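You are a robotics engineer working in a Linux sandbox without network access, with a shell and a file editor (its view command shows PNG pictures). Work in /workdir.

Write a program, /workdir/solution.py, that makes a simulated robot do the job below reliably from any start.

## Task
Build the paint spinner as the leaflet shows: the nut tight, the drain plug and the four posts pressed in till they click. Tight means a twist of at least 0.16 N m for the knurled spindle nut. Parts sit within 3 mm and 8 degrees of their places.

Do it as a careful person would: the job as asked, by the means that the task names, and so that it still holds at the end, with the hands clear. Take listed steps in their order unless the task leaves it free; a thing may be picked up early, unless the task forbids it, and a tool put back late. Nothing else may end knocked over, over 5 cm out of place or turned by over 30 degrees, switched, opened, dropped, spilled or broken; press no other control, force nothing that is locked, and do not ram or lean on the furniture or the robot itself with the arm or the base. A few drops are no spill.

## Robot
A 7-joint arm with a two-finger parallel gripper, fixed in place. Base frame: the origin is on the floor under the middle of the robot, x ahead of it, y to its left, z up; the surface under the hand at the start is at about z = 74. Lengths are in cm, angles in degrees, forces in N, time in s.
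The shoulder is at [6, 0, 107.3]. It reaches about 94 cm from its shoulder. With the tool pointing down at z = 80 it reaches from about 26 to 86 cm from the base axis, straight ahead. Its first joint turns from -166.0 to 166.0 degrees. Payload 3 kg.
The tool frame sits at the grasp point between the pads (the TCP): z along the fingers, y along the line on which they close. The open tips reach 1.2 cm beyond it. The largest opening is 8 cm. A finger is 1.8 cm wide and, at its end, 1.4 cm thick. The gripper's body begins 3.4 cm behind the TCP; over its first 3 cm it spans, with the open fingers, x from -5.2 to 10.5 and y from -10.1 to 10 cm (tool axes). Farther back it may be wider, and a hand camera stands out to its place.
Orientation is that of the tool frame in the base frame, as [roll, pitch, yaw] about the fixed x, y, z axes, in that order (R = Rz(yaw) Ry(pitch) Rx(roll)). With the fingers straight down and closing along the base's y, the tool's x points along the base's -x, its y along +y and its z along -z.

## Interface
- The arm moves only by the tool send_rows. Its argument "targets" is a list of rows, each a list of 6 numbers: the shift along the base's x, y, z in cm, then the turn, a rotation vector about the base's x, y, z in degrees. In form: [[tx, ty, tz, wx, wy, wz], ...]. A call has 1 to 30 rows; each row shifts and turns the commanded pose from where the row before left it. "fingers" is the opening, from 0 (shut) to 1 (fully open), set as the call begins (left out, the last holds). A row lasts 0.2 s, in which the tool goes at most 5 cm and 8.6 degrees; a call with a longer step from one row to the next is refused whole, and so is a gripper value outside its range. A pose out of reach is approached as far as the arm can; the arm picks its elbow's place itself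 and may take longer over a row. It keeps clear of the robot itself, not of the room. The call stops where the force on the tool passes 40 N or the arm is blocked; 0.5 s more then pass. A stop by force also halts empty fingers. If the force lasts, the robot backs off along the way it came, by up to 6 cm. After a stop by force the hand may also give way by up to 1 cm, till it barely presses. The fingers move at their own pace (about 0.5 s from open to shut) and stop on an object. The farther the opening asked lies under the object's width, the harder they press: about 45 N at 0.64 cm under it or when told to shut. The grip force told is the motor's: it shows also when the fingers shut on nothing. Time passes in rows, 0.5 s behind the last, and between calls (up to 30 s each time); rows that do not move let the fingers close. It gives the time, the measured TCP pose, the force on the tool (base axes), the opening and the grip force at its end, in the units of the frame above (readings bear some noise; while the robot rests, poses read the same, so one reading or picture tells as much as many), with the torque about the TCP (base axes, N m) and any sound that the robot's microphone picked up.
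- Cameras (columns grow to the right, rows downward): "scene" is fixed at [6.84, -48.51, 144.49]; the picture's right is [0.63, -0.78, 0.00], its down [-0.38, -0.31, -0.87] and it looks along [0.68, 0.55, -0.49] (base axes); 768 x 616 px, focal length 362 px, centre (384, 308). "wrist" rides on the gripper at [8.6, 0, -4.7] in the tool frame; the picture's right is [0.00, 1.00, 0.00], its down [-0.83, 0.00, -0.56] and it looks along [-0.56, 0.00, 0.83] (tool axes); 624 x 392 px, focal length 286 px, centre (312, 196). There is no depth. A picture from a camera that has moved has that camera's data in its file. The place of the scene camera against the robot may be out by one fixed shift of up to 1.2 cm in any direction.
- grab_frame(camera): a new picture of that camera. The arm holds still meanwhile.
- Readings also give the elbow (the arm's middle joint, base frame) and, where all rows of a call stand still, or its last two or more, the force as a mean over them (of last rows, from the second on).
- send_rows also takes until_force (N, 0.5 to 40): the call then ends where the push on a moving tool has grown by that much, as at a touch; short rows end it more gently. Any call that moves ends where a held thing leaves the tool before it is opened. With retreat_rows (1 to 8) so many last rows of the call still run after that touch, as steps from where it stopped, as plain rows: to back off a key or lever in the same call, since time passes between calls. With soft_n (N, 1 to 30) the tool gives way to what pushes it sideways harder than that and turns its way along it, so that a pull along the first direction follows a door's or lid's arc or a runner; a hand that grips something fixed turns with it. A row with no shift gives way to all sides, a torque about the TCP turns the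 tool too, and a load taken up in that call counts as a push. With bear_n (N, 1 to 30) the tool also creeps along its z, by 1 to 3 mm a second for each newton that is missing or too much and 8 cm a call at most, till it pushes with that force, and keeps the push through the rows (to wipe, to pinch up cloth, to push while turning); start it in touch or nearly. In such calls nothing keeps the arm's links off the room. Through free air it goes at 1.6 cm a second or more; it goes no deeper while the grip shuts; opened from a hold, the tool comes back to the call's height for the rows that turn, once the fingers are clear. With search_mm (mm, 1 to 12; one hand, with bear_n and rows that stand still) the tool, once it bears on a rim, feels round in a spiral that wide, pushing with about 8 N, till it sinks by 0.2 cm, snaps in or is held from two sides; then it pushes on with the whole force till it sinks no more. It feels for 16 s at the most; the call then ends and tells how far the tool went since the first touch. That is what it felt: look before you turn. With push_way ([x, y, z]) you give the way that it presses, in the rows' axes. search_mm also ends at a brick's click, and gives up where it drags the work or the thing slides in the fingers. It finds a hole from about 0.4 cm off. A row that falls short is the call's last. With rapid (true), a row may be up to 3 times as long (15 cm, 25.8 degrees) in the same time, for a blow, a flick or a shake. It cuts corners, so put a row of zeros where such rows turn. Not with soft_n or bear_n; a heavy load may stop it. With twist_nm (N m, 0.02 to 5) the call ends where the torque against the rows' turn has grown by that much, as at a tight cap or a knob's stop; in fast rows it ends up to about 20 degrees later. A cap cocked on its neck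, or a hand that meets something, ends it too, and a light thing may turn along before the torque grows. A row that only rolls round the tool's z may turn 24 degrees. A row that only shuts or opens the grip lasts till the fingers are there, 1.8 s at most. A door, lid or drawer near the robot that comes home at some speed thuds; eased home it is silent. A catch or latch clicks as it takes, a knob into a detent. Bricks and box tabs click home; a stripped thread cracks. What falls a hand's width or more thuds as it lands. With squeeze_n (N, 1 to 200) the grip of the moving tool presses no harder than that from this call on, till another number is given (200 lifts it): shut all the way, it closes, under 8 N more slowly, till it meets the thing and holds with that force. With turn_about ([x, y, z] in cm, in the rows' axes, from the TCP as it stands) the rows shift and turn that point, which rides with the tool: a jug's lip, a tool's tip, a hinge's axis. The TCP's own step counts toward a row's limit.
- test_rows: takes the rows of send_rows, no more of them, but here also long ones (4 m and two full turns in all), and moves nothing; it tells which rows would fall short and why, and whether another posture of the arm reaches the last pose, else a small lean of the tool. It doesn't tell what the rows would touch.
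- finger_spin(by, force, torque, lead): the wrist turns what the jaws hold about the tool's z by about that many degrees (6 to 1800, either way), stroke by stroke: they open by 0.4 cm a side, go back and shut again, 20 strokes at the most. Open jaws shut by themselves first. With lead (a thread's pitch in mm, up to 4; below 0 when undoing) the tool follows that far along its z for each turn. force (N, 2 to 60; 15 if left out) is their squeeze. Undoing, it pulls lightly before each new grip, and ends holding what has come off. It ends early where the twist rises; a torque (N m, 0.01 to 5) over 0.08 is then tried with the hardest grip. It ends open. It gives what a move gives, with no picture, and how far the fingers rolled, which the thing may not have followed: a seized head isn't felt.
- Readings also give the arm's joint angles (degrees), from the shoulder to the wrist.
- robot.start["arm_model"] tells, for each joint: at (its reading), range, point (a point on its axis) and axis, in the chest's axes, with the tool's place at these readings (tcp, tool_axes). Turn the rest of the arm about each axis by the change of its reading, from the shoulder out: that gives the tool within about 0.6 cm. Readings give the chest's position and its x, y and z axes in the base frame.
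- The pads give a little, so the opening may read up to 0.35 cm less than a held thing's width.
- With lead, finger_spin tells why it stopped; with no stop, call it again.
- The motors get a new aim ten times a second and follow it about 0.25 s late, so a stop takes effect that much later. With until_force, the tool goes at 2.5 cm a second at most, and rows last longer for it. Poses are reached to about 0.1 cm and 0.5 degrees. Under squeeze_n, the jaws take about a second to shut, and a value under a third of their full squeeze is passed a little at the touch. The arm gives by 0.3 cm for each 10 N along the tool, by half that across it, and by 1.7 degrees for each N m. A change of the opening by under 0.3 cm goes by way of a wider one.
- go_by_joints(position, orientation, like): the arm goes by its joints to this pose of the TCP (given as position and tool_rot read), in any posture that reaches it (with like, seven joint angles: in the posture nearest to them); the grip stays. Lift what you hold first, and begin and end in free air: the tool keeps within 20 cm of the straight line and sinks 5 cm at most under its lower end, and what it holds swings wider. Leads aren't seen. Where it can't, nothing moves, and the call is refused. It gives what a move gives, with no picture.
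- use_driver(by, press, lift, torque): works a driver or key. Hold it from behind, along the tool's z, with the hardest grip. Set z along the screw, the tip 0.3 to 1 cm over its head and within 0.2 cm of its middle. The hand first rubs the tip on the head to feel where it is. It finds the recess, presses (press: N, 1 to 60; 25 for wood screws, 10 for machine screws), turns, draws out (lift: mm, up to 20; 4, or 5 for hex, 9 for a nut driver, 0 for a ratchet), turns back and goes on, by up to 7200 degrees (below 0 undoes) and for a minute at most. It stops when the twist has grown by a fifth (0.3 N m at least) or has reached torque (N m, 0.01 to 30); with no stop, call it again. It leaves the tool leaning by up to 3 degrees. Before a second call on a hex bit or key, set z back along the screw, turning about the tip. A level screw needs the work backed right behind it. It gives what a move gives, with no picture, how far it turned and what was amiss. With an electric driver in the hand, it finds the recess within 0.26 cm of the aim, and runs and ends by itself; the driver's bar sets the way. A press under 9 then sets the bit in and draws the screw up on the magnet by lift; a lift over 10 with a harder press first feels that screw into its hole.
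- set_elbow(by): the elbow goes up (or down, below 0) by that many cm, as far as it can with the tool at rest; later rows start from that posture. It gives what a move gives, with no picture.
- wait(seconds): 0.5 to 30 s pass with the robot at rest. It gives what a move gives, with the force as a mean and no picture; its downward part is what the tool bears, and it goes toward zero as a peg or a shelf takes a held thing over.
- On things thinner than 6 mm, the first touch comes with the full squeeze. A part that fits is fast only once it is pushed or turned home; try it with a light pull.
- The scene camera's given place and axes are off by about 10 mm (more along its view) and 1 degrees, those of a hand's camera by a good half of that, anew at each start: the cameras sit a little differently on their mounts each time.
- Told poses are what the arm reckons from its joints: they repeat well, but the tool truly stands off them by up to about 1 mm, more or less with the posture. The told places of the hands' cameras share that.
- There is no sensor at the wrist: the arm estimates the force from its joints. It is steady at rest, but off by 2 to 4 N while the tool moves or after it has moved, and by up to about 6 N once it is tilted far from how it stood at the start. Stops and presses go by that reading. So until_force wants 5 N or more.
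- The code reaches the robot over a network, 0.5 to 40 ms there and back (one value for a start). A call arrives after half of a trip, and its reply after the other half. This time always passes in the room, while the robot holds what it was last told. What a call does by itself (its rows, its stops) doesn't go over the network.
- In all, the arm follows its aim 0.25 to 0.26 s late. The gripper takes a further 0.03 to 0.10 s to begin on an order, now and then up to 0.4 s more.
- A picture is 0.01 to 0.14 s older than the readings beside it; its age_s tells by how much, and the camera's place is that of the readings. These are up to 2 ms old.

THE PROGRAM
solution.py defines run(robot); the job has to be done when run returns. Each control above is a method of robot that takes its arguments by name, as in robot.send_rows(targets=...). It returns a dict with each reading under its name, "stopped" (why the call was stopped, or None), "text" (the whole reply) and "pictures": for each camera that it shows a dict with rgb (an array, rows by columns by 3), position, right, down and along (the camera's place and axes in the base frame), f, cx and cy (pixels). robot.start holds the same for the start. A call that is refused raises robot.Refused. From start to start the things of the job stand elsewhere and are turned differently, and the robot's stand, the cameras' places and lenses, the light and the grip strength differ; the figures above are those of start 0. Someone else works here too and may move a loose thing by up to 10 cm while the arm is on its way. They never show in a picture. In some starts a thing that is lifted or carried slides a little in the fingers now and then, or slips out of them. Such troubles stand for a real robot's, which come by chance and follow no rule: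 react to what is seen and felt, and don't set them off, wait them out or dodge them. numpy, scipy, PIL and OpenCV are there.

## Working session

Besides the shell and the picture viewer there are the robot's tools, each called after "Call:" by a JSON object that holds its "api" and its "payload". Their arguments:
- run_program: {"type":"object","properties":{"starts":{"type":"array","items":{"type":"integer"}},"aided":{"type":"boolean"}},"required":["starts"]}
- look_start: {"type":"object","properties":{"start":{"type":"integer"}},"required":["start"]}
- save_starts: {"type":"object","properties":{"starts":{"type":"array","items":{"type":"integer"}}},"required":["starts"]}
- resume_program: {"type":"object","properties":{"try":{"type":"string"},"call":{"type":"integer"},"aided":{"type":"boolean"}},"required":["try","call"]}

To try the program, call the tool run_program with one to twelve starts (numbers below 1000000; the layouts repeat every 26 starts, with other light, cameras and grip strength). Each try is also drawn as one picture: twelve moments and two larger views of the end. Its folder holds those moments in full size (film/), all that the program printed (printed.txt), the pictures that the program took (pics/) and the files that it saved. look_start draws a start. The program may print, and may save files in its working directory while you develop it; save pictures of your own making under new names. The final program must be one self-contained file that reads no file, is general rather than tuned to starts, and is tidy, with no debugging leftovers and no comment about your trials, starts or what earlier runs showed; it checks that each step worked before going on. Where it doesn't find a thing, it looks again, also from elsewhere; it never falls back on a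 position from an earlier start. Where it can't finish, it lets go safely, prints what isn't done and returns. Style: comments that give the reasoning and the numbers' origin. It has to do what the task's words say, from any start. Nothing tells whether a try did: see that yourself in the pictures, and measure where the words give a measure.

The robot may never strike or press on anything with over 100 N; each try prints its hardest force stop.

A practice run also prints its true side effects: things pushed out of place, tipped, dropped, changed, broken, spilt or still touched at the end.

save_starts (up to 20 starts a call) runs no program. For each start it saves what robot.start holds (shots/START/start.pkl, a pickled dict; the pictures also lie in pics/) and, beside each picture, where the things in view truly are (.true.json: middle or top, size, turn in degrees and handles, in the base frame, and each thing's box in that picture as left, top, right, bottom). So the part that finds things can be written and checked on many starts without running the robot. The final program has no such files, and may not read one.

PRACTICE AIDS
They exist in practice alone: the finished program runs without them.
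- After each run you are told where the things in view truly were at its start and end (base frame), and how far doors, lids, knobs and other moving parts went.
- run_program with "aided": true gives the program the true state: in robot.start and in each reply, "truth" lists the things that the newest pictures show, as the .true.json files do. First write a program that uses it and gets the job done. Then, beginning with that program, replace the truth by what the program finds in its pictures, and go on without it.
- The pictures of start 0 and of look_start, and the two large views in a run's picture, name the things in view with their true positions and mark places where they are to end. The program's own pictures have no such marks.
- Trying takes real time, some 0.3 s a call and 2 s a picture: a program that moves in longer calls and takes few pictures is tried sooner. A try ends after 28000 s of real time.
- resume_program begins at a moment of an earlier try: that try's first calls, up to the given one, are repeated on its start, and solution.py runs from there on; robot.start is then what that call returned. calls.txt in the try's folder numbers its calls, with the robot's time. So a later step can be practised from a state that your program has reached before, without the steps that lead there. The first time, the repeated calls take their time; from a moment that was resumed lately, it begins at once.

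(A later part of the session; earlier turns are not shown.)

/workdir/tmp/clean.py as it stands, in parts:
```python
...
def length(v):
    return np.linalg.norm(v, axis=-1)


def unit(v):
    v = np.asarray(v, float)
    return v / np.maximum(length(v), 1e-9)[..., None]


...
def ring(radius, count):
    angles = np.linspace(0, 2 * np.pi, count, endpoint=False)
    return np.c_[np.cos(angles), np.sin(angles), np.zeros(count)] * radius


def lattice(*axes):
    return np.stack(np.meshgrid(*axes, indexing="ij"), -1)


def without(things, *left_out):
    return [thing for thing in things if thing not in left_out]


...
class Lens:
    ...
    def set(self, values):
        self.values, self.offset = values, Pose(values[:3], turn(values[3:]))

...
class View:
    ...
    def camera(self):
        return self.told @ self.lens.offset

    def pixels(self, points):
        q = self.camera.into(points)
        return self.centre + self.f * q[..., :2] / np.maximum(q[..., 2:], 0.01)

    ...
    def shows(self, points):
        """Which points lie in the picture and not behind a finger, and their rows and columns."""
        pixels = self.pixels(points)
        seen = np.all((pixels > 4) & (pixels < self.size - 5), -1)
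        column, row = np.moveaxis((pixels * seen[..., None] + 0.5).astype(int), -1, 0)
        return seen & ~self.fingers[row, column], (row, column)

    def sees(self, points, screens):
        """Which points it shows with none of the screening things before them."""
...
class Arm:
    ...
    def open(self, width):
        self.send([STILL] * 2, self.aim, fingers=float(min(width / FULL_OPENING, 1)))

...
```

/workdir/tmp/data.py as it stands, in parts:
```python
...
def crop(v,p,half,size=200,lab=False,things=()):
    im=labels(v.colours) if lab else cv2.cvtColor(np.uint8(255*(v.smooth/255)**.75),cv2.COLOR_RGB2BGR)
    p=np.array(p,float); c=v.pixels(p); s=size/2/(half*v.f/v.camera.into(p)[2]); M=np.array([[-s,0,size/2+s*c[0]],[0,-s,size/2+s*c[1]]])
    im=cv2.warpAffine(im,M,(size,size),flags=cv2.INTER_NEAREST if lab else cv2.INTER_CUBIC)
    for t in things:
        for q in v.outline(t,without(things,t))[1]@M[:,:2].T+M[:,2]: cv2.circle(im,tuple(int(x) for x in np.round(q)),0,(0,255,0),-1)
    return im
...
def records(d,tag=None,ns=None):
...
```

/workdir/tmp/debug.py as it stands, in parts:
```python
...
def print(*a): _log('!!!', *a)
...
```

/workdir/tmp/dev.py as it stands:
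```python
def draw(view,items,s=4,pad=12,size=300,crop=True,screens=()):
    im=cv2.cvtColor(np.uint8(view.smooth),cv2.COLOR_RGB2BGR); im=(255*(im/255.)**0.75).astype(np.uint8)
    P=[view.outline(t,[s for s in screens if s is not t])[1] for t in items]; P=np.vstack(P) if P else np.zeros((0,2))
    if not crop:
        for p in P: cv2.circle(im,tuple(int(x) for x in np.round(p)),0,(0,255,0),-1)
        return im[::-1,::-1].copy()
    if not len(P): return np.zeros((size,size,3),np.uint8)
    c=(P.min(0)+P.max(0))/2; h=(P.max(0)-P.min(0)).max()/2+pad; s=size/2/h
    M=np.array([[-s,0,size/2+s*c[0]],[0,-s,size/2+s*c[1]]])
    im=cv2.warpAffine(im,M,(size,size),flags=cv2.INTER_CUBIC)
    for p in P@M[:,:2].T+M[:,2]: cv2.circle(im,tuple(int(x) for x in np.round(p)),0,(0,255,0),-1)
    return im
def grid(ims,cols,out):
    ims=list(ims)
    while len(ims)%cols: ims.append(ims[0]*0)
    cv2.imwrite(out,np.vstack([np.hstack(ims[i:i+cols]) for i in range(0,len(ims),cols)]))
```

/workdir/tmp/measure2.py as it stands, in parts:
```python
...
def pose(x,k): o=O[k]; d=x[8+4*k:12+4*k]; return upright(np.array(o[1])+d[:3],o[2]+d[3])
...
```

Call:
{"api": "run_program", "payload": {"starts": [28,29,30,33,34,39,40,41,42], "aided": true}}

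```text
start 28: the program ran to its end; ended at 1093 s after 602 calls; force stops 0; side effects: none; picture: runs/023_start28/film.png
truly, at the start (base frame, cm): splash bowl middle [70.4, 52.8, 76.5], turned 58.0 degrees; spacer sleeve middle [39.2, -5.4, 74.7], turned 20.0 degrees; ball bearing middle [52.1, -28.8, 74.5], turned 89.0 degrees; paint shield middle [85.4, -20.0, 74.6], turned 43.0 degrees; spinner hub middle [70.5, -38.8, 75.6], turned -89.0 degrees; wide washer middle [76.4, -22.3, 74.1], turned -98.0 degrees; red spinner arm middle [71.3, -6.0, 75.8], turned -3.0 degrees; yellow spinner arm middle [68.6, -13.4, 75.5], turned 6.0 degrees; drain plug middle [59.7, -1.0, 75.3], turned -28.0 degrees; red canvas post middle [54.9, 15.0, 76.0], turned 138.0 degrees; red canvas post middle [43.0, 0.1, 76.0], turned 61.0 degrees; yellow canvas post middle [41.5, 9.0, 75.6], turned -77.0 degrees; yellow canvas post middle [54.8, 1.6, 74.7], turned -86.0 degrees; knurled spindle nut middle [62.4, -22.4, 74.7], turned -84.0 degrees; cast spinner foot middle [69.0, 18.0, 81.4], turned -90.0 degrees
truly, at the end (base frame, cm): splash bowl middle [68.9, 17.9, 78.5], turned -91.0 degrees; spacer sleeve middle [69.0, 17.9, 80.9], turned -72.0 degrees; paint shield middle [69.0, 18.0, 83.3], turned -77.0 degrees; spinner hub middle [69.0, 18.0, 85.6], turned -89.0 degrees; wide washer middle [69.0, 18.0, 87.3], turned -88.0 degrees; red spinner arm middle [69.0, 18.0, 86.0], turned 91.0 degrees; yellow spinner arm middle [69.0, 18.0, 86.8], turned -180.0 degrees; drain plug middle [59.5, 18.0, 77.3], turned 61.0 degrees; red canvas post middle [69.1, 10.0, 87.7], turned 138.0 degrees; red canvas post middle [68.8, 26.0, 87.7], turned -58.0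 degrees; yellow canvas post middle [61.0, 17.9, 88.1], turned -97.0 degrees; yellow canvas post middle [77.0, 18.1, 88.1], turned -136.0 degrees; knurled spindle nut middle [69.0, 17.9, 88.2], turned -65.0 degrees; cast spinner foot middle [69.0, 17.9, 81.4], turned -90.0 degrees

start 29: the program ran to its end; ended at 929 s after 497 calls; force stops 0; side effects: none; picture: runs/023_start29/film.png
truly, at the start (base frame, cm): splash bowl middle [61.9, 51.6, 76.5], turned -82.0 degrees; spacer sleeve middle [39.0, -4.5, 74.7], turned 175.0 degrees; ball bearing middle [44.3, -20.6, 74.5], turned -81.0 degrees; paint shield middle [76.9, -31.5, 74.6], turned 166.0 degrees; spinner hub middle [44.8, -1.8, 75.6], turned 96.0 degrees; wide washer middle [79.3, -23.3, 74.1], turned -107.0 degrees; red spinner arm middle [71.2, -4.5, 75.8], turned 9.0 degrees; yellow spinner arm middle [74.1, -11.7, 75.8], turned 5.0 degrees; drain plug middle [85.8, -0.7, 75.3], turned -111.0 degrees; red canvas post middle [73.4, -22.2, 76.0], turned 102.0 degrees; red canvas post middle [82.3, 9.4, 76.0], turned 6.0 degrees; yellow canvas post middle [53.3, 30.1, 75.6], turned -81.0 degrees; yellow canvas post middle [93.3, -15.0, 75.6], turned -96.0 degrees; knurled spindle nut middle [63.4, -17.7, 74.7], turned -9.0 degrees
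truly, at the end (base frame, cm): splash bowl middle [69.1, 18.0, 78.5], turned -93.0 degrees; spacer sleeve middle [69.0, 18.0, 80.9], turned -48.0 degrees; paint shield middle [69.0, 18.0, 83.3], turned -175.0 degrees; spinner hub middle [69.0, 18.0, 85.6], turned 91.0 degrees; wide washer middle [69.0, 18.0, 87.3], turned -84.0 degrees; red spinner arm middle [69.0, 18.0, 86.0], turned 90.0 degrees; yellow spinner arm middle [69.0, 18.0, 86.8], turned 2.0 degrees; drain plug middle [59.7, 18.5, 77.3], turned 108.0 degrees; red canvas post middle [69.0, 26.0, 87.7], turned 122.0 degrees; red canvas post middle [69.0, 10.0, 87.7], turned -124.0 degrees; yellow canvas post middle [77.0, 18.3, 88.1], turned -70.0 degrees; yellow canvas post middle [61.0, 17.7, 88.1], turned 105.0 degrees; knurled spindle nut middle [69.0, 18.0, 88.2], turned 10.0 degrees; cast spinner foot middle [69.0, 18.0, 81.4], turned -90.0 degrees

start 30: the program ran to its end; ended at 726 s after 464 calls; force stops 0; side effects: none; picture: runs/023_start30/film.png
truly, at the start (base frame, cm): splash bowl middle [69.2, 46.0, 76.5], turned -10.0 degrees; spacer sleeve middle [49.0, 13.2, 74.7], turned -162.0 degrees; ball bearing middle [78.2, -25.7, 74.5], turned -106.0 degrees; paint shield middle [91.7, -12.5, 74.6], turned -85.0 degrees; spinner hub middle [52.4, -6.5, 75.6], turned 40.0 degrees; wide washer middle [60.7, -28.4, 74.1], turned -119.0 degrees; red spinner arm middle [70.5, -4.5, 75.8], turned 6.0 degrees; yellow spinner arm middle [71.0, -13.8, 75.2], turned 0.0 degrees; drain plug middle [80.1, -20.8, 75.3], turned -67.0 degrees; red canvas post middle [42.3, -12.2, 76.0], turned 173.0 degrees; red canvas post middle [82.5, 20.2, 76.0], turned -73.0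 degrees; yellow canvas post middle [65.7, 5.0, 75.6], turned -6.0 degrees; yellow canvas post middle [85.4, 7.8, 75.6], turned -177.0 degrees; knurled spindle nut middle [60.4, 4.4, 74.7], turned -99.0 degrees; cast spinner foot middle [69.0, 18.0, 81.4], turned -90.0 degrees
truly, at the end (base frame, cm): splash bowl middle [68.9, 18.0, 78.5], turned -91.0 degrees; spacer sleeve middle [69.0, 18.0, 80.9], turned -137.0 degrees; paint shield middle [69.0, 18.0, 83.3], turned 105.0 degrees; spinner hub middle [69.0, 18.0, 85.6], turned 1.0 degrees; wide washer middle [60.7, -28.4, 74.1], turned -119.0 degrees; red spinner arm middle [69.0, 18.0, 86.0], turned 91.0 degrees; yellow spinner arm middle [71.0, -13.2, 75.4], turned 0.0 degrees; drain plug middle [59.5, 18.1, 77.3], turned -106.0 degrees; red canvas post middle [42.3, -12.2, 76.0], turned 173.0 degrees; red canvas post middle [49.8, 36.6, 76.0], turned 137.0 degrees; yellow canvas post middle [65.7, 5.0, 75.6], turned -6.0 degrees; yellow canvas post middle [85.4, 7.8, 75.6], turned -177.0 degrees; knurled spindle nut middle [60.4, 4.4, 74.7], turned -99.0 degrees; cast spinner foot middle [69.0, 18.0, 81.4], turned -90.0 degrees

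start 33: the program ran to its end; ended at 982 s after 576 calls; force stops 0; side effects: none; picture: runs/023_start33/film.png
truly, at the start (base frame, cm): splash bowl middle [62.0, 58.0, 76.5], turned 50.0 degrees; spacer sleeve middle [48.9, -5.6, 74.7], turned -33.0 degrees; ball bearing middle [50.3, 7.4, 74.5], turned 142.0 degrees; paint shield middle [57.1, -25.2, 74.6], turned 161.0 degrees; spinner hub middle [61.6, 15.9, 75.6], turned 113.0 degrees; wide washer middle [69.6, -13.7, 75.0], turned -69.0 degrees; red spinner arm middle [70.1, 5.3, 75.8], turned 1.0 degrees; yellow spinner arm middle [69.5, -0.8, 75.8], turned 0.0 degrees; drain plug middle [52.0, 21.8, 75.3], turned -11.0 degrees; red canvas post middle [76.9, -12.5, 76.0], turned 14.0 degrees; red canvas post middle [91.4, -6.2, 76.0], turned 150.0 degrees; yellow canvas post middle [47.2, 27.2, 75.6], turned -52.0 degrees; yellow canvas post middle [82.0, 15.9, 75.6], turned -122.0 degrees; knurled spindle nut middle [68.2, -7.7, 74.7], turned 151.0 degrees
truly, at the end (base frame, cm): splash bowl middle [69.0, 27.9, 78.5], turned -91.0 degrees; spacer sleeve middle [69.0, 28.0, 80.9], turned -150.0 degrees; paint shield middle [69.0, 28.0, 83.3], turned -179.0 degrees; spinner hub middle [69.0, 28.0, 85.6], turned -89.0 degrees; wide washer middle [70.4, -12.1, 75.4], turned 53.0 degrees; red spinner arm middle [69.0, 28.0, 86.0], turned -90.0 degrees; yellow spinner arm middle [69.0, 28.0, 86.8], turned 0.0 degrees; red canvas post middle [76.9, -12.5, 76.0], turned 14.0 degrees; red canvas post middle [91.4, -6.2, 76.0], turned 150.0 degrees; yellow canvas post middle [47.2, 27.2, 75.6], turned -52.0 degrees; yellow canvas post middle [82.0, 15.9, 75.6], turned -122.0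 degrees; knurled spindle nut middle [68.2, -7.7, 74.7], turned 151.0 degrees

start 34: the program ran to its end; ended at 943 s after 521 calls; force stops 0; side effects: none; picture: runs/023_start34/film.png
truly, at the start (base frame, cm): splash bowl middle [60.6, 63.2, 76.5], turned -93.0 degrees; spacer sleeve middle [44.2, 7.4, 74.7], turned -144.0 degrees; ball bearing middle [59.8, 1.0, 74.5], turned 40.0 degrees; paint shield middle [92.4, 12.7, 74.6], turned 164.0 degrees; spinner hub middle [58.4, -16.0, 75.6], turned -22.0 degrees; wide washer middle [78.8, -0.4, 74.1], turned -75.0 degrees; red spinner arm middle [68.0, 14.5, 75.8], turned 5.0 degrees; yellow spinner arm middle [67.2, 9.0, 75.8], turned 1.0 degrees; drain plug middle [80.4, 14.9, 75.3], turned 94.0 degrees; red canvas post middle [58.3, 33.1, 76.0], turned -59.0 degrees; red canvas post middle [52.1, 39.5, 76.0], turned -168.0 degrees; yellow canvas post middle [45.3, 14.2, 75.6], turned -155.0 degrees; yellow canvas post middle [46.9, 38.4, 75.6], turned 150.0 degrees; knurled spindle nut middle [71.6, 1.9, 74.7], turned 37.0 degrees; cast spinner foot middle [69.0, 38.0, 81.4], turned -90.0 degrees
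truly, at the end (base frame, cm): splash bowl middle [69.0, 37.8, 78.5], turned -90.0 degrees; spacer sleeve middle [69.0, 37.9, 80.9], turned -164.0 degrees; paint shield middle [69.0, 38.0, 83.3], turned -57.0 degrees; spinner hub middle [69.0, 38.0, 85.6], turned -91.0 degrees; wide washer middle [69.0, 37.9, 87.3], turned -45.0 degrees; red spinner arm middle [69.0, 38.0, 86.0], turned 88.0 degrees; yellow spinner arm middle [69.1, 38.0, 86.8], turned -1.0 degrees; drain plug middle [59.6, 37.9, 77.3], turned 94.0 degrees; red canvas post middle [68.8, 30.0, 87.7], turned 30.0 degrees; red canvas post middle [69.2, 46.0, 87.7], turned -129.0 degrees; yellow canvas post middle [77.1, 37.8, 88.1], turned 74.0 degrees; yellow canvas post middle [61.1, 38.2, 88.1], turned 180.0 degrees; knurled spindle nut middle [69.0, 38.0, 88.2], turned 68.0 degrees; cast spinner foot middle [69.0, 38.0, 81.4], turned -90.0 degrees

start 39: the program ran to its end; ended at 599 s after 402 calls; force stops 0; side effects: none; picture: runs/023_start39/film.png
truly, at the start (base frame, cm): splash bowl middle [17.6, 77.4, 76.5], turned 109.0 degrees; spacer sleeve middle [67.5, 48.0, 74.7], turned 57.0 degrees; ball bearing middle [60.9, 20.9, 74.5], turned -22.0 degrees; paint shield middle [78.6, 18.1, 74.6], turned 167.0 degrees; spinner hub middle [31.5, 38.5, 75.6], turned -92.0 degrees; wide washer middle [78.0, 32.6, 74.1], turned -63.0 degrees; red spinner arm middle [60.9, 48.3, 75.8], turned 49.0 degrees; yellow spinner arm middle [72.2, 44.3, 74.4], turned 38.0 degrees; drain plug middle [71.0, 51.8, 75.3], turned 44.0 degrees; red canvas post middle [64.9, 26.5, 76.0], turned 162.0 degrees; red canvas post middle [52.5, 53.4, 76.0], turned 55.0 degrees;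 yellow canvas post middle [55.5, 27.1, 75.6], turned 38.0 degrees; yellow canvas post middle [72.1, 36.0, 75.6], turned -177.0 degrees; knurled spindle nut middle [54.1, 32.5, 74.7], turned -79.0 degrees
truly, at the end (base frame, cm): splash bowl middle [43.2, 61.5, 78.5], turned -45.0 degrees; spacer sleeve middle [43.2, 61.5, 80.9], turned 80.0 degrees; ball bearing middle [43.1, 61.5, 82.2], turned 38.0 degrees; paint shield middle [57.5, 59.2, 74.6], turned -109.0 degrees; spinner hub middle [31.5, 38.5, 75.6], turned -92.0 degrees; wide washer middle [78.0, 32.6, 74.1], turned -63.0 degrees; red spinner arm middle [9.0, 66.5, 74.4], turned 80.0 degrees; yellow spinner arm middle [72.2, 44.3, 74.4], turned 38.0 degrees; drain plug middle [36.5, 54.9, 77.3], turned -116.0 degrees; red canvas post middle [64.9, 26.5, 76.0], turned 162.0 degrees; red canvas post middle [18.6, 52.1, 76.0], turned 35.0 degrees; yellow canvas post middle [55.5, 27.1, 75.6], turned 38.0 degrees; yellow canvas post middle [72.1, 36.0, 75.6], turned -177.0 degrees; knurled spindle nut middle [54.1, 32.5, 74.7], turned -79.0 degrees; cast spinner foot middle [43.1, 61.5, 81.4], turned -45.0 degrees

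start 40: the program ran to its end; ended at 1687 s after 873 calls; force stops 0; side effects: none; picture: runs/023_start40/film.png
truly, at the start (base frame, cm): splash bowl middle [60.3, 48.0, 76.5], turned -4.0 degrees; spacer sleeve middle [48.1, -2.0, 74.7], turned 157.0 degrees; ball bearing middle [37.4, -2.4, 74.5], turned 56.0 degrees; paint shield middle [59.9, -33.6, 74.6], turned 92.0 degrees; spinner hub middle [89.1, -14.6, 75.6], turned -56.0 degrees; wide washer middle [58.5, -14.0, 74.1], turned -60.0 degrees; red spinner arm middle [56.4, 6.1, 74.4], turned 5.0 degrees; yellow spinner arm middle [72.7, -13.1, 75.6], turned 8.0 degrees; drain plug middle [49.8, -6.3, 75.3], turned -3.0 degrees; red canvas post middle [56.9, -3.2, 76.0], turned 25.0 degrees; red canvas post middle [68.7, 31.9, 76.0], turned -68.0 degrees; yellow canvas post middle [83.4, 19.5, 75.6], turned 81.0 degrees; yellow canvas post middle [82.0, -6.0, 75.6], turned 117.0 degrees; knurled spindle nut middle [63.7, -25.5, 74.7], turned -82.0 degrees
truly, at the end (base frame, cm): splash bowl middle [68.9, 18.1, 78.5], turned -89.0 degrees; spacer sleeve middle [69.0, 18.0, 80.9], turned 159.0 degrees; paint shield middle [69.0, 17.9, 83.3], turned 118.0 degrees; spinner hub middle [69.0, 17.9, 85.6], turned -77.0 degrees; wide washer middle [69.0, 17.9, 87.3], turned -59.0 degrees; red spinner arm middle [69.0, 17.9, 86.0], turned -77.0 degrees; yellow spinner arm middle [69.0, 17.9, 86.8], turned 14.0 degrees; drain plug middle [59.5, 18.0, 77.3], turned -63.0 degrees; red canvas post middle [57.0, 41.5, 76.0], turned -58.0 degrees; red canvas post middle [46.3, 33.1, 76.0], turned -28.0 degrees; yellow canvas post middle [41.5, 40.2, 75.6], turned 121.0 degrees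; yellow canvas post middle [82.0, -6.0, 75.6], turned 117.0 degrees; knurled spindle nut middle [69.0, 18.0, 88.2], turned -60.0 degrees; cast spinner foot middle [69.0, 18.0, 81.4], turned -90.0 degrees

start 41: the program ran to its end; ended at 1369 s after 767 calls; force stops 0; side effects: none; picture: runs/023_start41/film.png
truly, at the start (base frame, cm): splash bowl middle [57.8, 51.5, 76.5], turned -74.0 degrees; spacer sleeve middle [59.8, -11.2, 74.7], turned -147.0 degrees; ball bearing middle [54.2, 15.4, 74.5], turned 109.0 degrees; paint shield middle [46.6, -13.0, 74.6], turned -165.0 degrees; spinner hub middle [89.9, -10.5, 75.6], turned 52.0 degrees; wide washer middle [75.5, -23.5, 74.1], turned -92.0 degrees; red spinner arm middle [65.4, -1.0, 75.5], turned -2.0 degrees; yellow spinner arm middle [75.5, -6.7, 75.8], turned -2.0 degrees; drain plug middle [81.7, 34.9, 75.3], turned -37.0 degrees; red canvas post middle [69.6, 11.3, 76.0], turned 23.0 degrees; red canvas post middle [87.0, 15.7, 76.0], turned 46.0 degrees; yellow canvas post middle [58.7, 7.3, 75.6], turned 87.0 degrees; yellow canvas post middle [65.2, 12.3, 75.6], turned -67.0 degrees; knurled spindle nut middle [50.2, 9.3, 74.7], turned -12.0 degrees; cast spinner foot middle [74.0, 23.0, 81.4], turned -90.0 degrees
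truly, at the end (base frame, cm): splash bowl middle [73.9, 22.9, 78.5], turned -92.0 degrees; spacer sleeve middle [74.1, 23.0, 80.9], turned -127.0 degrees; paint shield middle [74.0, 23.0, 83.3], turned -147.0 degrees; spinner hub middle [74.0, 23.0, 85.6], turned 87.0 degrees; wide washer middle [74.0, 22.9, 87.3], turned -145.0 degrees; red spinner arm middle [74.1, 23.0, 86.0], turned 87.0 degrees; yellow spinner arm middle [74.1, 23.0, 86.8], turned -4.0 degrees; drain plug middle [64.6, 23.2, 77.3], turned 101.0 degrees; red canvas post middle [74.5, 31.0, 87.7], turned 84.0 degrees; red canvas post middle [73.6, 15.0, 87.7], turned -20.0 degrees; yellow canvas post middle [66.1, 23.5, 88.1], turned 107.0 degrees; yellow canvas post middle [82.0, 22.5, 88.1], turned -88.0 degrees; knurled spindle nut middle [74.0, 22.9, 88.2], turned 44.0 degrees; cast spinner foot middle [74.0, 22.9, 81.4], turned -90.0 degrees

start 42: the program ran to its end; ended at 1107 s after 618 calls; force stops 0; side effects: none; picture: runs/023_start42/film.png
truly, at the start (base frame, cm): splash bowl middle [79.0, -12.0, 76.5], turned -56.0 degrees; spacer sleeve middle [48.4, -27.6, 74.7], turned 65.0 degrees; ball bearing middle [42.2, -67.3, 74.5], turned 171.0 degrees; paint shield middle [31.3, -42.2, 74.6], turned -35.0 degrees; spinner hub middle [67.7, -49.0, 75.6], turned -171.0 degrees; wide washer middle [26.3, -56.2, 74.1], turned -144.0 degrees; red spinner arm middle [44.3, -52.0, 75.8], turned -42.0 degrees; yellow spinner arm middle [41.5, -56.8, 75.8], turned -45.0 degrees; drain plug middle [22.9, -61.3, 75.3], turned 134.0 degrees; red canvas post middle [49.0, -51.6, 75.3], turned -27.0 degrees; red canvas post middle [45.6, -23.2, 76.0], turned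 -77.0 degrees; yellow canvas post middle [49.6, -32.4, 75.6], turned -171.0 degrees; yellow canvas post middle [55.9, -61.1, 75.6], turned -61.0 degrees; knurled spindle nut middle [36.6, -71.5, 74.7], turned 95.0 degrees
truly, at the end (base frame, cm): splash bowl middle [61.6, -36.0, 78.5], turned -134.0 degrees; spacer sleeve middle [61.6, -36.0, 80.9], turned -91.0 degrees; paint shield middle [61.6, -36.0, 83.3], turned -64.0 degrees; spinner hub middle [61.5, -36.0, 85.6], turned -132.0 degrees; wide washer middle [61.5, -36.0, 87.3], turned -163.0 degrees; red spinner arm middle [61.5, -36.0, 86.0], turned 48.0 degrees; yellow spinner arm middle [61.5, -36.0, 86.8], turned -42.0 degrees; drain plug middle [54.8, -29.5, 77.3], turned 93.0 degrees; red canvas post middle [56.1, -41.9, 87.7], turned 135.0 degrees; red canvas post middle [66.9, -30.1, 87.7], turned -106.0 degrees; yellow canvas post middle [55.6, -30.6, 88.1], turned 129.0 degrees; yellow canvas post middle [67.4, -41.4, 88.1], turned -32.0 degrees; knurled spindle nut middle [61.5, -36.0, 88.2], turned 66.0 degrees; cast spinner foot middle [61.5, -36.0, 81.4], turned -135.0 degrees
```

```bash
cd /workdir && python tmp/an.py '023*' 34 | cut -c1-165
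```

```text
== 023_start28
 72 foot now foot true [69.0, 18.0, 81.4] err [-0.05 -0.02 0.05] tilt 0/0
 284 shift yellow arm
 284 pick yellow arm cost 3.7 lean 0/28 play 1.8 at [ 68.57 -13.42 75.71]
 292 set_down
 293 ~ [68.56, -13.41, 90.36] F [0.8, 0.6, 1.1] w 0.0 thud the held thing left the tool
 293 LOSE check_hold yellow arm true [68.6, -13.4, 75.5] err [-0.04 -0.01 14.67] tilt 28/29 yaw -0
 293 !!! Setback: the yellow arm slipped out of the fingers.
 300 seek yellow arm
 303 LOSE look washer true [76.1, -23.1, 74.1] err [0.27 0.78 0. ] tilt 0/0
 328 ~ [71.31, 4.42, 89.72] F [1.0, -0.2, 0.2] w 0.0 thud the held thing left the tool
 328 LOSE check_hold yellow arm true [69.0, -17.8, 74.5] err [ 2.3 22.22 14.3 ] tilt 0/1 yaw 16
 328 !!! Setback: the yellow arm slipped out of the fingers.
 334 seek yellow arm
 371 grip: held yellow arm true [68.8, 18.0, 89.6] err [0.09 0. 0.35] tilt 0/0 yaw 0
 544 pick yellow post cost 5.6 lean 20/68 play 1.8 at [53.42 1.46 75.6 ]
 602 !!! The paint spinner is built.
 602 END clock 1093.3 cpu 67 pictures 114
== 023_start29
 73 foot now foot true [69.0, 18.0, 81.4] err [-0.02 0.05 0.05] tilt 0/0
 197 confirm support 0.91 shield true [76.9, -31.5, 74.6] err [0.15 0.32 0.05] tilt 0/0
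 297 confirm support 0.96 washer true [79.3, -23.3, 74.1] err [0.19 0.24 0. ] tilt 0/0
 466 pick yellow post cost 3.3 lean 40/40 play 1.8 at [ 93.17 -14.92 76.6 ]
 497 !!! The paint spinner is built.
 497 END clock 929.1 cpu 50 pictures 90
== 023_start30
 72 shift red post
 83 set_down
 102 foot now foot true [69.0, 18.0, 81.4] err [0.01 0. 0.05] tilt 0/0
 320 shift yellow arm
 320 pick yellow arm cost 5.0 lean 0/38 play 1.8 at [ 71.02 -13.81 75.44]
 326 ~ [71.07, -13.81, 75.44] F [-1.1, -0.7, -0.6] w 0.83 the held thing left the tool
 328 !!! Setback: the fingers missed the yellow arm.
 336 seek yellow arm
 353 inspected yellow arm true [71.0, -13.3, 75.4] err [ 0.02 0.25 -0.13] tilt 41/59 yaw -0
 353 shift yellow arm
 353 pick yellow arm cost 5.4 lean 5/41 play 1.8 at [ 71.09 -13.05 75.42]
 356 confirm support 0.51 yellow arm true [71.0, -13.3, 75.4] err [ 0.06 0.29 -0.13] tilt 41/59 yaw -0
 362 LOSE pick yellow arm true [71.0, -13.3, 75.4] err [ 0.02 0.25 -0.13] tilt 41/59 yaw -0
 362 !!! Setback: the fingers missed the yellow arm.
 370 seek yellow arm
 387 shift yellow arm
 387 !!! Setback: the fingers can't get at the yellow arm.
 402 shift yellow arm
 402 !!! Setback: the fingers can't get at the yellow arm.
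 417 shift yellow arm
 417 !!! Setback: the fingers can't get at the yellow arm.
 432 shift yellow arm
 432 !!! Setback: the fingers can't get at the yellow arm.
 447 shift yellow arm
 447 !!! Setback: the fingers can't get at the yellow arm.
 462 shift yellow arm
 462 !!! Setback: the fingers can't get at the yellow arm.
 464 !!! Not done: yellow arm not in place, washer not in place, nut not in place, red post not in place, red post not in place, yellow post not in place, yellow pos
 464 END clock 725.6 cpu 88 pictures 110
== 023_start33
 66 foot now foot true [69.0, 28.0, 81.4] err [ 0.03 -0.04 0.05] tilt 0/0
 165 !!! Setback: the fingers missed the sleeve.
 172 seek sleeve
 354 shift washer
 354 pick washer cost 5.6 lean 15/30 play 1.8 at [ 69.92 -13.2 75.56]
 358 confirm support 0.38 washer true [69.6, -13.7, 75.0] err [ 0.04 -0.14 0.05] tilt 43/46
 366 !!! Setback: the fingers missed the washer.
 374 seek washer
 392 shift washer
 392 pick washer cost 8.5 lean 27/63 play 1.8 at [ 70.68 -12.15 76.3 ]
 396 confirm support 0.20 washer true [70.4, -12.1, 75.4] err [ 0.1 -0.01 0.03] tilt 88/90
 396 !!! Setback: the washer has moved.
 404 seek washer
 422 shift washer
 422 pick washer cost 9.3 lean 18/76 play 1.8 at [ 70.01 -11.66 76.11]
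 426 confirm support 0.02 washer true [70.4, -12.1, 75.4] err [ 0.08 -0.03 -0.04] tilt 90/90
 426 !!! Setback: the washer has moved.
 434 seek washer
 452 shift washer
 452 pick washer cost 9.0 lean 14/80 play 1.8 at [ 70.44 -11.99 76.15]
 456 confirm support 0.06 washer true [70.4, -12.1, 75.4] err [0.04 0.02 0.02] tilt 90/90
 456 !!! Setback: the washer has moved.
 464 seek washer
 482 shift washer
 482 pick washer cost 9.6 lean 15/83 play 1.8 at [ 70.63 -12.02 75.77]
 484 confirm support 0.31 washer true [70.4, -12.1, 75.4] err [ 0. -0.24 -0.11] tilt 87/90
 484 !!! Setback: the washer has moved.
 491 seek washer
 509 shift washer
 509 pick washer cost 9.5 lean 25/82 play 1.8 at [ 70.49 -12.54 75.82]
 514 confirm support 0.00 washer true [70.4, -12.1, 75.4] err [ 0.24 -0.21 -0.02] tilt 92/90
 514 !!! Setback: the washer has moved.
 520 seek washer
 576 !!! Not done: washer not in place, nut not in place, red post not in place, red post not in place, yellow post not in place, yellow post not in place, nut not t
 576 END clock 982.0 cpu 222 pictures 138
== 023_start34
 69 shift red post
 79 set_down
 98 foot now foot true [69.0, 38.0, 81.4] err [-0. -0.08 0.05] tilt 0/0
 521 !!! The paint spinner is built.
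 521 END clock 942.6 cpu 47 pictures 92
== 023_start39
 68 shift red post
 77 set_down
 94 foot now foot true [43.1, 61.5, 81.4] err [0.03 0.09 0.05] tilt 0/0
 191 pick sleeve cost 2.7 lean 2/2 play 0.5 at [67.88 48.33 75.39]
 251 ~ [55.71, 53.21, 90.27] F [-1.0, 2.1, 0.4] w 2.64 thud the held thing left the tool
 251 !!! Setback: the hand did not get through (the held thing left the tool
 251 set_down
 252 LOSE check_hold shield true [78.6, 18.1, 74.6] err [-19.85 13.32 9.83] tilt 0/0
 252 !!! Setback: the shield slipped out of the fingers.
 259 seek shield
 305 shift shield
 305 shift red arm
 314 set_down
 333 shift shield
 333 !!! Setback: the fingers can't get at the shield.
 346 shift shield
 346 !!! Setback: the fingers can't get at the shield.
 360 shift shield
 360 !!! Setback: the fingers can't get at the shield.
 373 shift shield
 373 !!! Setback: the fingers can't get at the shield.
 387 shift shield
 387 !!! Setback: the fingers can't get at the shield.
 400 shift shield
 400 !!! Setback: the fingers can't get at the shield.
 402 !!! Not done: shield not in place, hub not in place, red arm not in place, yellow arm not in place, washer not in place, nut not in place, red post not in place
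 402 END clock 599.0 cpu 47 pictures 101
== 023_start40
 72 shift red arm
 82 set_down
 84 ~ [54.86, -0.61, 82.53] F [-0.7, 0.5, -1.0] w 0.0 the held thing left the tool
 84 LOSE check_hold red arm true [56.4, 6.1, 74.4] err [ 0.02 -7.98 7.09] tilt 2/0 yaw -45
 84 !!! Setback: the red arm slipped out of the fingers.
 102 seek red arm
 110 shift red arm
 113 confirm support 0.88 red arm true [58.0, 8.7, 74.4] err [-0.01 0.02 -0.03] tilt 1/180 yaw -0
 119 set_down
 138 inspected red arm true [47.4, -23.5, 74.4] err [-0.09 0.08 -0.02] tilt 0/180 yaw -0
 138 shift red post
 149 set_down
 167 shift yellow post
 178 set_down
 197 foot now foot true [69.0, 18.0, 81.4] err [-0.06 0.01 0.05] tilt 0/0
 386 confirm support 0.92 red arm true [47.4, -23.5, 74.4] err [-0.11 0.1 -0.02] tilt 0/180 yaw -0
 399 grip: held red arm true [69.0, 18.1, 89.9] err [-0.03 -0.07 -0.03] tilt 0/180 yaw -0
 407 sits support 0.83 red arm true [69.0, 18.0, 86.0] err [-0.07 0.06 -0.11] tilt 0/180 yaw -0
 407 sits red arm true [69.0, 18.0, 86.0] err [-0.11 0.05 0. ] tilt 0/180 yaw -0 | foot [68.94 18.01]
 555 !!! Setback: the red post does not click.
 555 set_down
 603 !!! Setback: the red post does not click.
 603 set_down
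 653 !!! Setback: the red post does not click.
 653 set_down
 655 ~ [56.83, 41.63, 91.02] F [1.2, -0.1, -1.5] w 0.42 thud
 656 ~ [56.83, 41.7, 88.73] F [-0.2, -1.8, -1.1] w 0.0 the held thing left the tool
 656 LOSE check_hold red post true [46.3, 33.1, 76.0] err [10.52 8.61 11.48] tilt 1/0
 656 !!! Setback: the red post slipped out of the fingers.
 661 seek red post
 678 pick red post cost 3.0 lean 25/65 play 1.8 at [56.24 40.8 75.63]
 698 !!! Setback: the red post does not click.
 698 set_down
 873 !!! Not done: red post not in place, red post not in place, yellow post not in place, yellow post not in place.
 873 END clock 1686.6 cpu 70 pictures 164
== 023_start41
 68 shift red post
 78 set_down
 97 shift red post
 109 set_down
 128 shift plug
 144 set_down
 166 foot now foot true [74.0, 23.0, 81.4] err [-0.04 -0.08 0.05] tilt 0/0
 264 grip: held plug true [64.5, 23.2, 78.1] err [-0.03 0. 0.35] tilt 0/0
 394 grip: held red arm true [74.0, 23.0, 89.5] err [-0.04 -0.06 0.41] tilt 0/0 yaw -0
 466 grip: held nut true [74.0, 23.0, 89.9] err [-0.1 -0.05 0.36] tilt 0/0
 536 !!! Setback: the nut does not go down.
 536 set_down
 670 ~ [70.73, -4.66, 87.7] F [1.7, 1.8, -0.6] w 0.0 thud the held thing left the tool
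 670 LOSE check_hold red post true [63.1, -21.0, 76.0] err [ 7.63 16.35 10.45] tilt 1/0
 670 !!! Setback: the red post slipped out of the fingers.
 677 seek red post
 767 !!! The paint spinner is built.
 767 END clock 1368.9 cpu 78 pictures 122
== 023_start42
 75 shift yellow post
 84 set_down
 101 foot now foot true [61.5, -36.1, 81.4] err [0.09 0.08 0.05] tilt 0/0
 267 LOSE pick hub true [62.4, -51.9, 75.6] err [ 5.37 2.9 -0.03] tilt 0/0 yaw 2
 267 !!! Setback: the fingers missed the hub.
 273 seek hub
 489 inspected red post true [48.9, -51.7, 74.7] err [0.08 0.09 0.29] tilt 71/90
 492 confirm support 0.53 red post true [48.9, -51.7, 74.7] err [ 0.01 -0.02 0.29] tilt 71/90
 504 grip: held red post true [56.2, -41.9, 89.0] err [-0.18 0.18 -0.02] tilt 0/19
 506 !!! Setback: the red post does not click.
 506 set_down
 540 pick red post cost 2.6 lean 35/55 play 1.8 at [ 35.95 -45.16 75.67]
 618 !!! The paint spinner is built.
 618 END clock 1106.7 cpu 61 pictures 116
```

```bash
cd /workdir
cat > tmp/t5.py <<'E'
exec(open('tmp/data.py').read())
rows=[]
for d,lo,hi,p,half in (('023_start30',300,325,[71,-13.8,75],12),('023_start30',340,357,[71,-13.5,75],12),('023_start33',335,359,[69.6,-13.7,75],4),('023_start33',376,397,[70,-13,75],4),('023_start39',335,347,[57.5,59.2,75],9)):
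    rs=[r for r in records(d,ns=range(lo,hi))][-4:]
    ims=[crop(r.view,p,half,260) for r in rs]; ims+=[ims[0]*0]*(4-len(ims))
    rows.append(np.hstack(ims))
cv2.imwrite('tmp/a.png',np.vstack(rows))
E
OMP_NUM_THREADS=1 python tmp/t5.py; grep -E "^32[3-8] " runs/023_start30/io.txt | cut -c1-250;  grep -E "^36[0-6] " runs/023_start33/io.txt | cut -c1-250
```

```text
323 send_r {'targets': ([0.0, 0.0, 0.0, 0.0, 0.0, 0.0], 2), 'fingers': 0.5626409862125518} -> 523.6 [71.0, -13.76, 82.44] [-179.9, -0.2, -179.7] F [-0.6, 0.0, -0.2] T [-0.2, -0.11, 0.11] w 4.5 0.1 j [-16, 39, 5, 100, -5, 41, -9]  
324 send_r {'targets': ([0.0, 0.0, -6.4, 0.0, 0.0, 0.0], 13), 'until_force': 6} -> 526.7 [71.02, -13.79, 76.09] [-179.9, -0.2, -179.7] F [-0.6, -1.0, 0.1] T [-0.02, -0.15, 0.14] w 4.5 0.1 j [-16, 46, 4, 98, -5, 36, -9]  
325 send_r {'targets': ([0.0, 0.0, -0.6, 0.0, 0.0, 0.0], 5), 'until_force': 6} -> 528.2 [71.06, -13.8, 75.43] [-179.9, -0.2, -179.7] F [-1.0, -0.6, -0.5] T [0.05, -0.26, 0.09] w 4.5 0.1 j [-16, 47, 4, 97, -5, 36, -9]  
326 send_r {'targets': ([0.0, 0.0, 0.0, 0.0, 0.0, 0.0], 6), 'fingers': 0.0, 'squeeze_n': 6} -> 530.9 [71.07, -13.81, 75.44] [-179.9, -0.2, -179.7] F [-1.1, -0.7, -0.6] T [0.07, -0.23, 0.1] w 0.83 8.7 j [-16, 47, 4, 97, -5, 36, -9] stopped in row 1: t
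327 send_r {'targets': ([0.0, 0.0, 0.0, 0.0, 0.0, 0.0], 6), 'fingers': 0.0, 'squeeze_n': 27} -> 532.6 [71.07, -13.81, 75.43] [-179.9, -0.2, -179.7] F [-1.1, -0.8, -0.5] T [0.07, -0.22, 0.06] w 0.83 8.8 j [-16, 47, 4, 97, -5, 36, -9]  
328 send_r {'targets': ([0.0, 0.0, 0.0, 0.0, 0.0, 0.0], 2), 'fingers': 0.5626409862125518} -> 533.7 [71.07, -13.81, 75.43] [-179.9, -0.2, -179.7] F [-1.2, -0.6, -0.6] T [0.04, -0.21, 0.08] w 4.53 0.0 j [-16, 47, 4, 97, -5, 36, -9]  
360 send_r {'targets': ([0.0, 0.0, -6.4, 0.0, 0.0, 0.0], 13), 'until_force': 6} -> 573.2 [69.97, -13.23, 76.25] [179.9, -15.0, -116.8] F [0.0, -0.1, 0.9] T [0.11, -0.05, 0.06] w 4.49 0.0 j [-12, 47, 3, 96, -24, 45, -54]  
361 send_r {'targets': ([0.0, 0.0, -0.6, 0.0, 0.0, 0.0], 5), 'until_force': 6} -> 574.7 [70.01, -13.24, 75.64] [179.9, -15.0, -116.9] F [0.4, 0.9, 1.7] T [0.01, 0.1, -0.04] w 4.49 0.1 j [-12, 48, 3, 95, -24, 44, -54]  
362 send_r {'targets': ([-0.05, 0.02, -0.05, 0.0, 0.0, 0.0], 1)} -> 575.5 [70.01, -13.24, 75.66] [179.9, -15.0, -116.9] F [0.2, 1.1, 1.4] T [-0.02, 0.09, -0.04] w 4.49 0.0 j [-12, 48, 3, 95, -24, 44, -54]  
363 send_r {'targets': ([-0.05, 0.02, -0.06, 0.0, 0.0, 0.0], 1)} -> 576.2 [69.92, -13.17, 75.57] [179.9, -15.0, -116.9] F [-0.4, 0.7, 0.9] T [-0.02, -0.03, -0.05] w 4.49 0.0 j [-12, 48, 3, 96, -24, 44, -54]  
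364 send_r {'targets': ([0.0, 0.0, 0.0, 0.0, 0.0, 0.0], 6), 'fingers': 0.0, 'squeeze_n': 6} -> 579.3 [69.94, -13.13, 75.62] [179.9, -15.0, -116.9] F [0.0, 1.6, 1.7] T [0.06, -0.09, -0.08] w 2.46 4.9 j [-12, 48, 3, 96, -24, 44, -54]  
365 send_r {'targets': ([0.0, 0.0, 0.0, 0.0, 0.0, 0.0], 6), 'fingers': 0.0, 'squeeze_n': 27} -> 581.1 [70.45, -12.92, 75.71] [-179.4, -14.6, -116.5] F [14.5, 2.2, 1.3] T [0.21, -0.16, 0.07] w 1.27 23.6 j [-12, 48, 3, 95, -24, 44, -54]  
366 send_r {'targets': ([0.0, 0.0, 0.0, 0.0, 0.0, 0.0], 2), 'fingers': 0.5661071611645297} -> 583.0 [70.45, -12.93, 75.75] [-179.4, -14.6, -116.4] F [-0.9, -1.3, 0.8] T [0.1, -0.06, 0.01] w 4.49 0.1 j [-12, 48, 3, 95, -25, 44, -54]  
```

View /workdir/tmp/a.png

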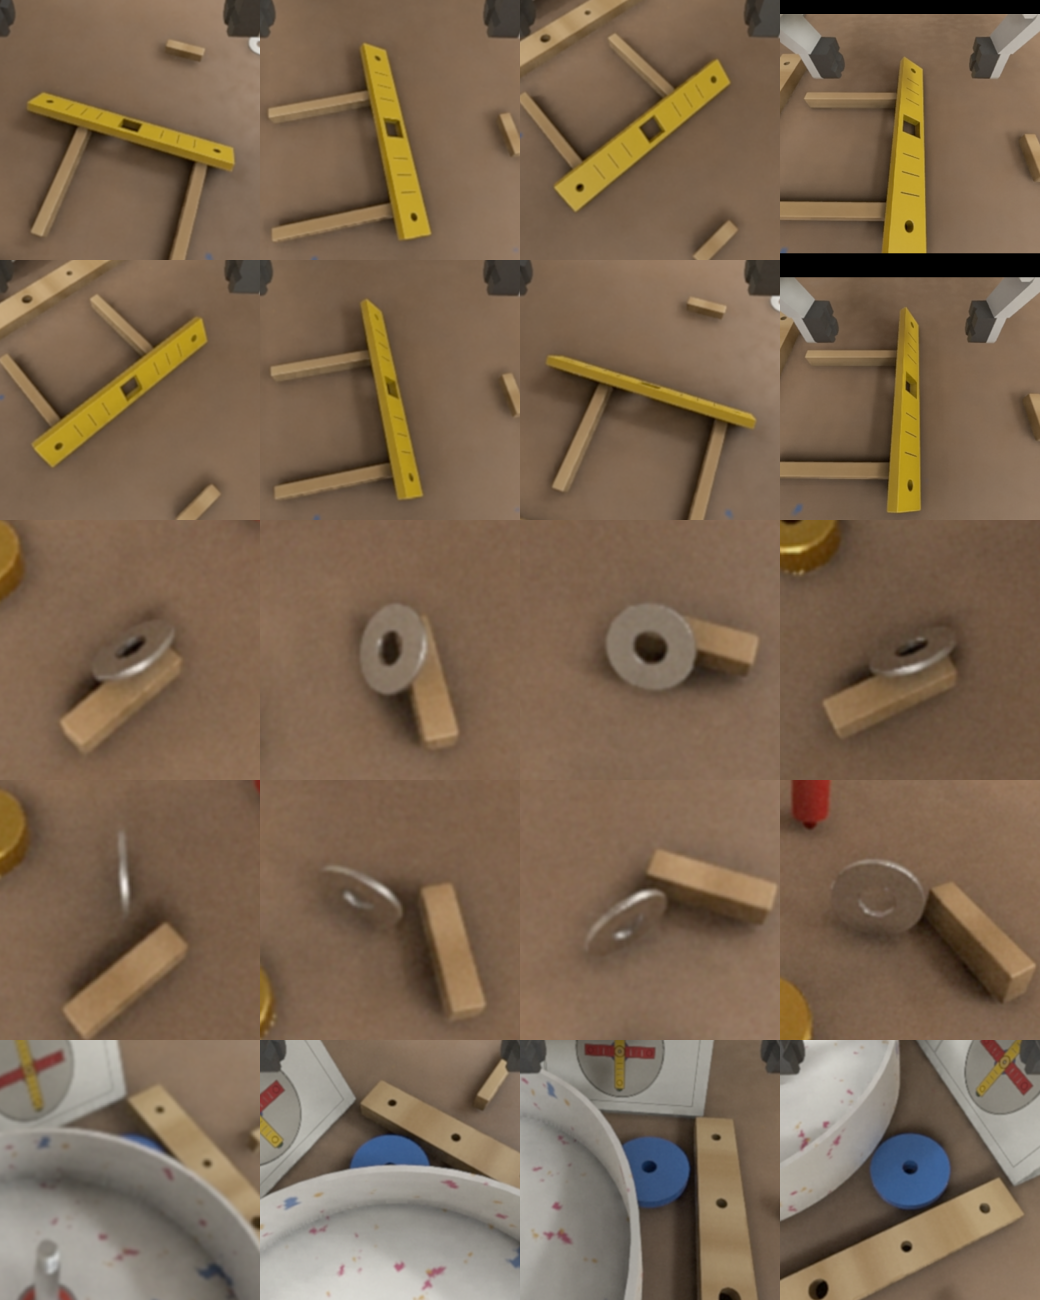

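```bash
cd /workdir && cat > tmp/t5.py <<'E'
exec(open('tmp/data.py').read())
out={}; ims=[]
for d in sorted(glob.glob('/workdir/runs/023_start*')):
    for r in records(d):
        if r.n<70: continue
        for t in r.loose:
            T=(r.truth or {}).get(t.kind)
            if 'arm' in t.kind and T and length(t.centre-T[0]['centre'])<.5:
                for x in (-8,8):
                    pts=t.pose.out(np.vstack([ring(.15,6),ring(.8,6)])+[x,0,.8]); v=r.view
                    c=unit(v.camera.p-pts[0])@t.pose.axis
                    if v.sees(pts,without(r.things,t)).all() and c>.3 and length(v.camera.p-pts[0])<45:
                        b=v.smooth[v.shows(pts)[1]].sum(-1)
                        out.setdefault((d[-2:],t.kind,T[0]['tilt']>120),[]).append(b[:6].min()/np.median(b[6:]))
                if T[0]['tilt']>120 and 'inspect' in r.tags and len(ims)<3: ims.append(crop(r.view,t.centre,11,300))
for k,v in out.items(): print(k,len(v),np.percentile(v,[0,10,50,90,100]))
cv2.imwrite('tmp/a.png',np.hstack(ims))
E
OMP_NUM_THREADS=1 python tmp/t5.py
```

```text
('28', 'red arm', False) 15 [0.06 0.1  0.17 0.63 0.88]
('28', 'yellow arm', False) 28 [0.03 0.09 0.22 0.37 0.64]
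('29', 'red arm', False) 19 [0.1  0.11 0.17 0.48 1.05]
('29', 'yellow arm', False) 20 [0.02 0.06 0.19 0.4  0.57]
('30', 'red arm', False) 24 [0.1  0.13 0.19 0.43 1.42]
('30', 'yellow arm', False) 25 [0.04 0.18 0.43 0.97 1.21]
('33', 'red arm', False) 22 [0.07 0.1  0.17 0.44 2.02]
('33', 'yellow arm', False) 24 [0.11 0.13 0.27 0.36 0.77]
('34', 'yellow arm', False) 16 [0.07 0.13 0.22 0.44 0.98]
('34', 'red arm', False) 18 [0.09 0.1  0.15 0.41 1.86]
('39', 'red arm', False) 46 [0.06 0.12 0.23 0.36 0.53]
('39', 'yellow arm', False) 26 [0.03 0.14 0.29 0.38 0.39]
('40', 'red arm', False) 1 [0.06 0.06 0.06 0.06 0.06]
('40', 'yellow arm', False) 19 [0.05 0.09 0.26 0.47 0.55]
('40', 'red arm', True) 13 [0.08 0.09 0.23 0.61 0.82]
('41', 'red arm', False) 28 [0.06 0.1  0.19 0.44 1.58]
('41', 'yellow arm', False) 22 [0.17 0.22 0.29 0.51 0.84]
('42', 'red arm', False) 25 [0.1  0.13 0.2  0.38 1.14]
('42', 'yellow arm', False) 18 [0.2  0.22 0.3  0.51 0.59]
```

View /workdir/tmp/a.png

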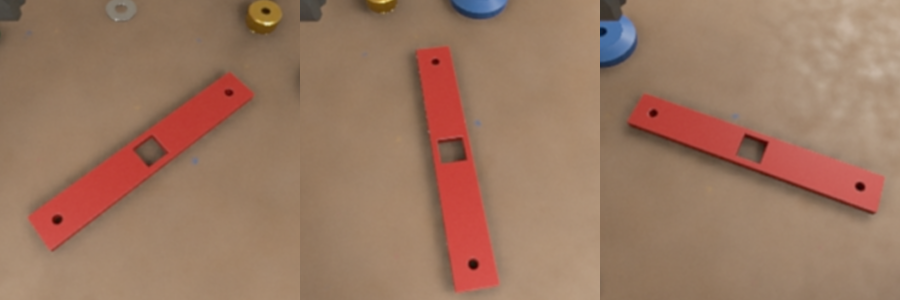

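```bash
cd /workdir && grep -E "^55[1-5] " runs/023_start40/io.txt | cut -c1-400; cat > tmp/t5.py <<'E'
exec(open('tmp/data.py').read())
ims=[]; prof={}
xs=np.arange(-10,10,.02); ys=np.arange(-1.6,1.6,.02)
for d in sorted(glob.glob('/workdir/runs/023_start*')):
    n={}
    for r in records(d):
        if r.n<70 or not {'confirm','inspect','sits'}&set(r.tags): continue
        for t in r.loose:
            T=(r.truth or {}).get(t.kind); v=r.view
            if 'arm' in t.kind and T and length(t.centre-T[0]['centre'])<.2 and T[0]['tilt']<20 and v.shows(t.pose.out([[-8,0,0],[8,0,0]]))[0].all() and length(v.camera.p-t.centre)<30:
                px=v.pixels(t.pose.out(lattice(xs,ys,[.8])[:,:,0]))
                im=cv2.remap(v.smooth,np.float32(px),None,cv2.INTER_CUBIC).transpose(1,0,2)
                prof.setdefault(t.kind,[]).append(im/im[40:120].mean())
                if t.kind not in n and len(ims)<4: n[t.kind]=1; ims.append(im)
for k,p in prof.items():
    m=np.mean(p,0); ims.append(m*90); q=m[55:105].mean((0,2)); 
    print(k,len(p),[(round(xs[i],2),round(q[i]/np.median(q),2)) for i in range(20,980) if q[i]==q[i-15:i+16].min() and q[i]<.97*np.median(q[i-20:i+20])])
cv2.imwrite('tmp/a.png',np.vstack(ims)[...,::-1].clip(0,255))
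E
OMP_NUM_THREADS=1 python tmp/t5.py | sed 's/np.float..//g'
```

```text
551 send_r {'targets': ([0.0, 0.0, -2.8, 0.0, 0.0, -0.0], 2)} -> 1017.5 [68.74, 26.06, 91.74] [-179.9, -0.1, -160.0] F [-1.6, -0.5, -0.6] T [-0.22, -0.15, -0.04] w 1.42 23.6 j [16, 32, 8, 96, -6, 52, 6]  
552 send_r {'targets': ([0.0, 0.0, -1.4, 0.0, 0.0, 0.0], 5), 'until_force': 6} -> 1019.0 [68.74, 26.05, 90.28] [-179.9, -0.1, -160.0] F [-1.1, 0.3, -0.9] T [-0.37, -0.44, 0.08] w 1.42 23.8 j [16, 34, 8, 96, -6, 51, 6]  
554 send_r {'targets': ([0.0, 0.0, 0.0, 0.0, 0.0, 0.0], 3), 'bear_n': 14, 'search_mm': 4, 'push_way': [0, 0, -1]} -> 1037.0 [69.13, 25.9, 88.54] [-179.9, 0.3, -160.9] F [-1.1, -3.2, 7.4] T [-0.15, -0.26, 0.22] w 1.42 23.6 j [16, 36, 8, 96, -6, 49, 7]  
555 send_r {'targets': ([0.0, 0.0, 0.0, 0.0, 0.0, 0.0], 3), 'bear_n': 20, 'search_mm': 4, 'push_way': [0, 0, -1]} -> 1053.7 [68.64, 26.13, 88.53] [-179.3, 0.2, -162.0] F [1.3, -8.3, 6.4] T [-0.39, -0.06, 0.08] w 1.42 24.0 j [17, 35, 7, 97, -6, 48, 9]  
red arm 28 [((-9.0), (0.9)), ((-8.08), (0.74)), ((-6.0), (0.91)), ((-4.5), (0.9)), ((-3.0), (0.89)), ((-0.8), (0.77)), ((0.02), (0.94)), ((0.88), (0.87)), ((3.0), (0.91)), ((4.5), (0.91)), ((6.0), (0.91)), ((8.04), (0.74))]
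yellow arm 44 [((-9.6), (0.57)), ((-8.0), (0.56)), ((-6.0), (0.78)), ((-4.5), (0.8)), ((-3.0), (0.81)), ((0.44), (0.52)), ((3.02), (0.82)), ((4.52), (0.81)), ((6.02), (0.81)), ((8.02), (0.63))][ WARN:0@15.403] global loadsave.cpp:1063 imwrite_ Unsupported depth image for selected encoder is fallbacked to CV_8U.
```

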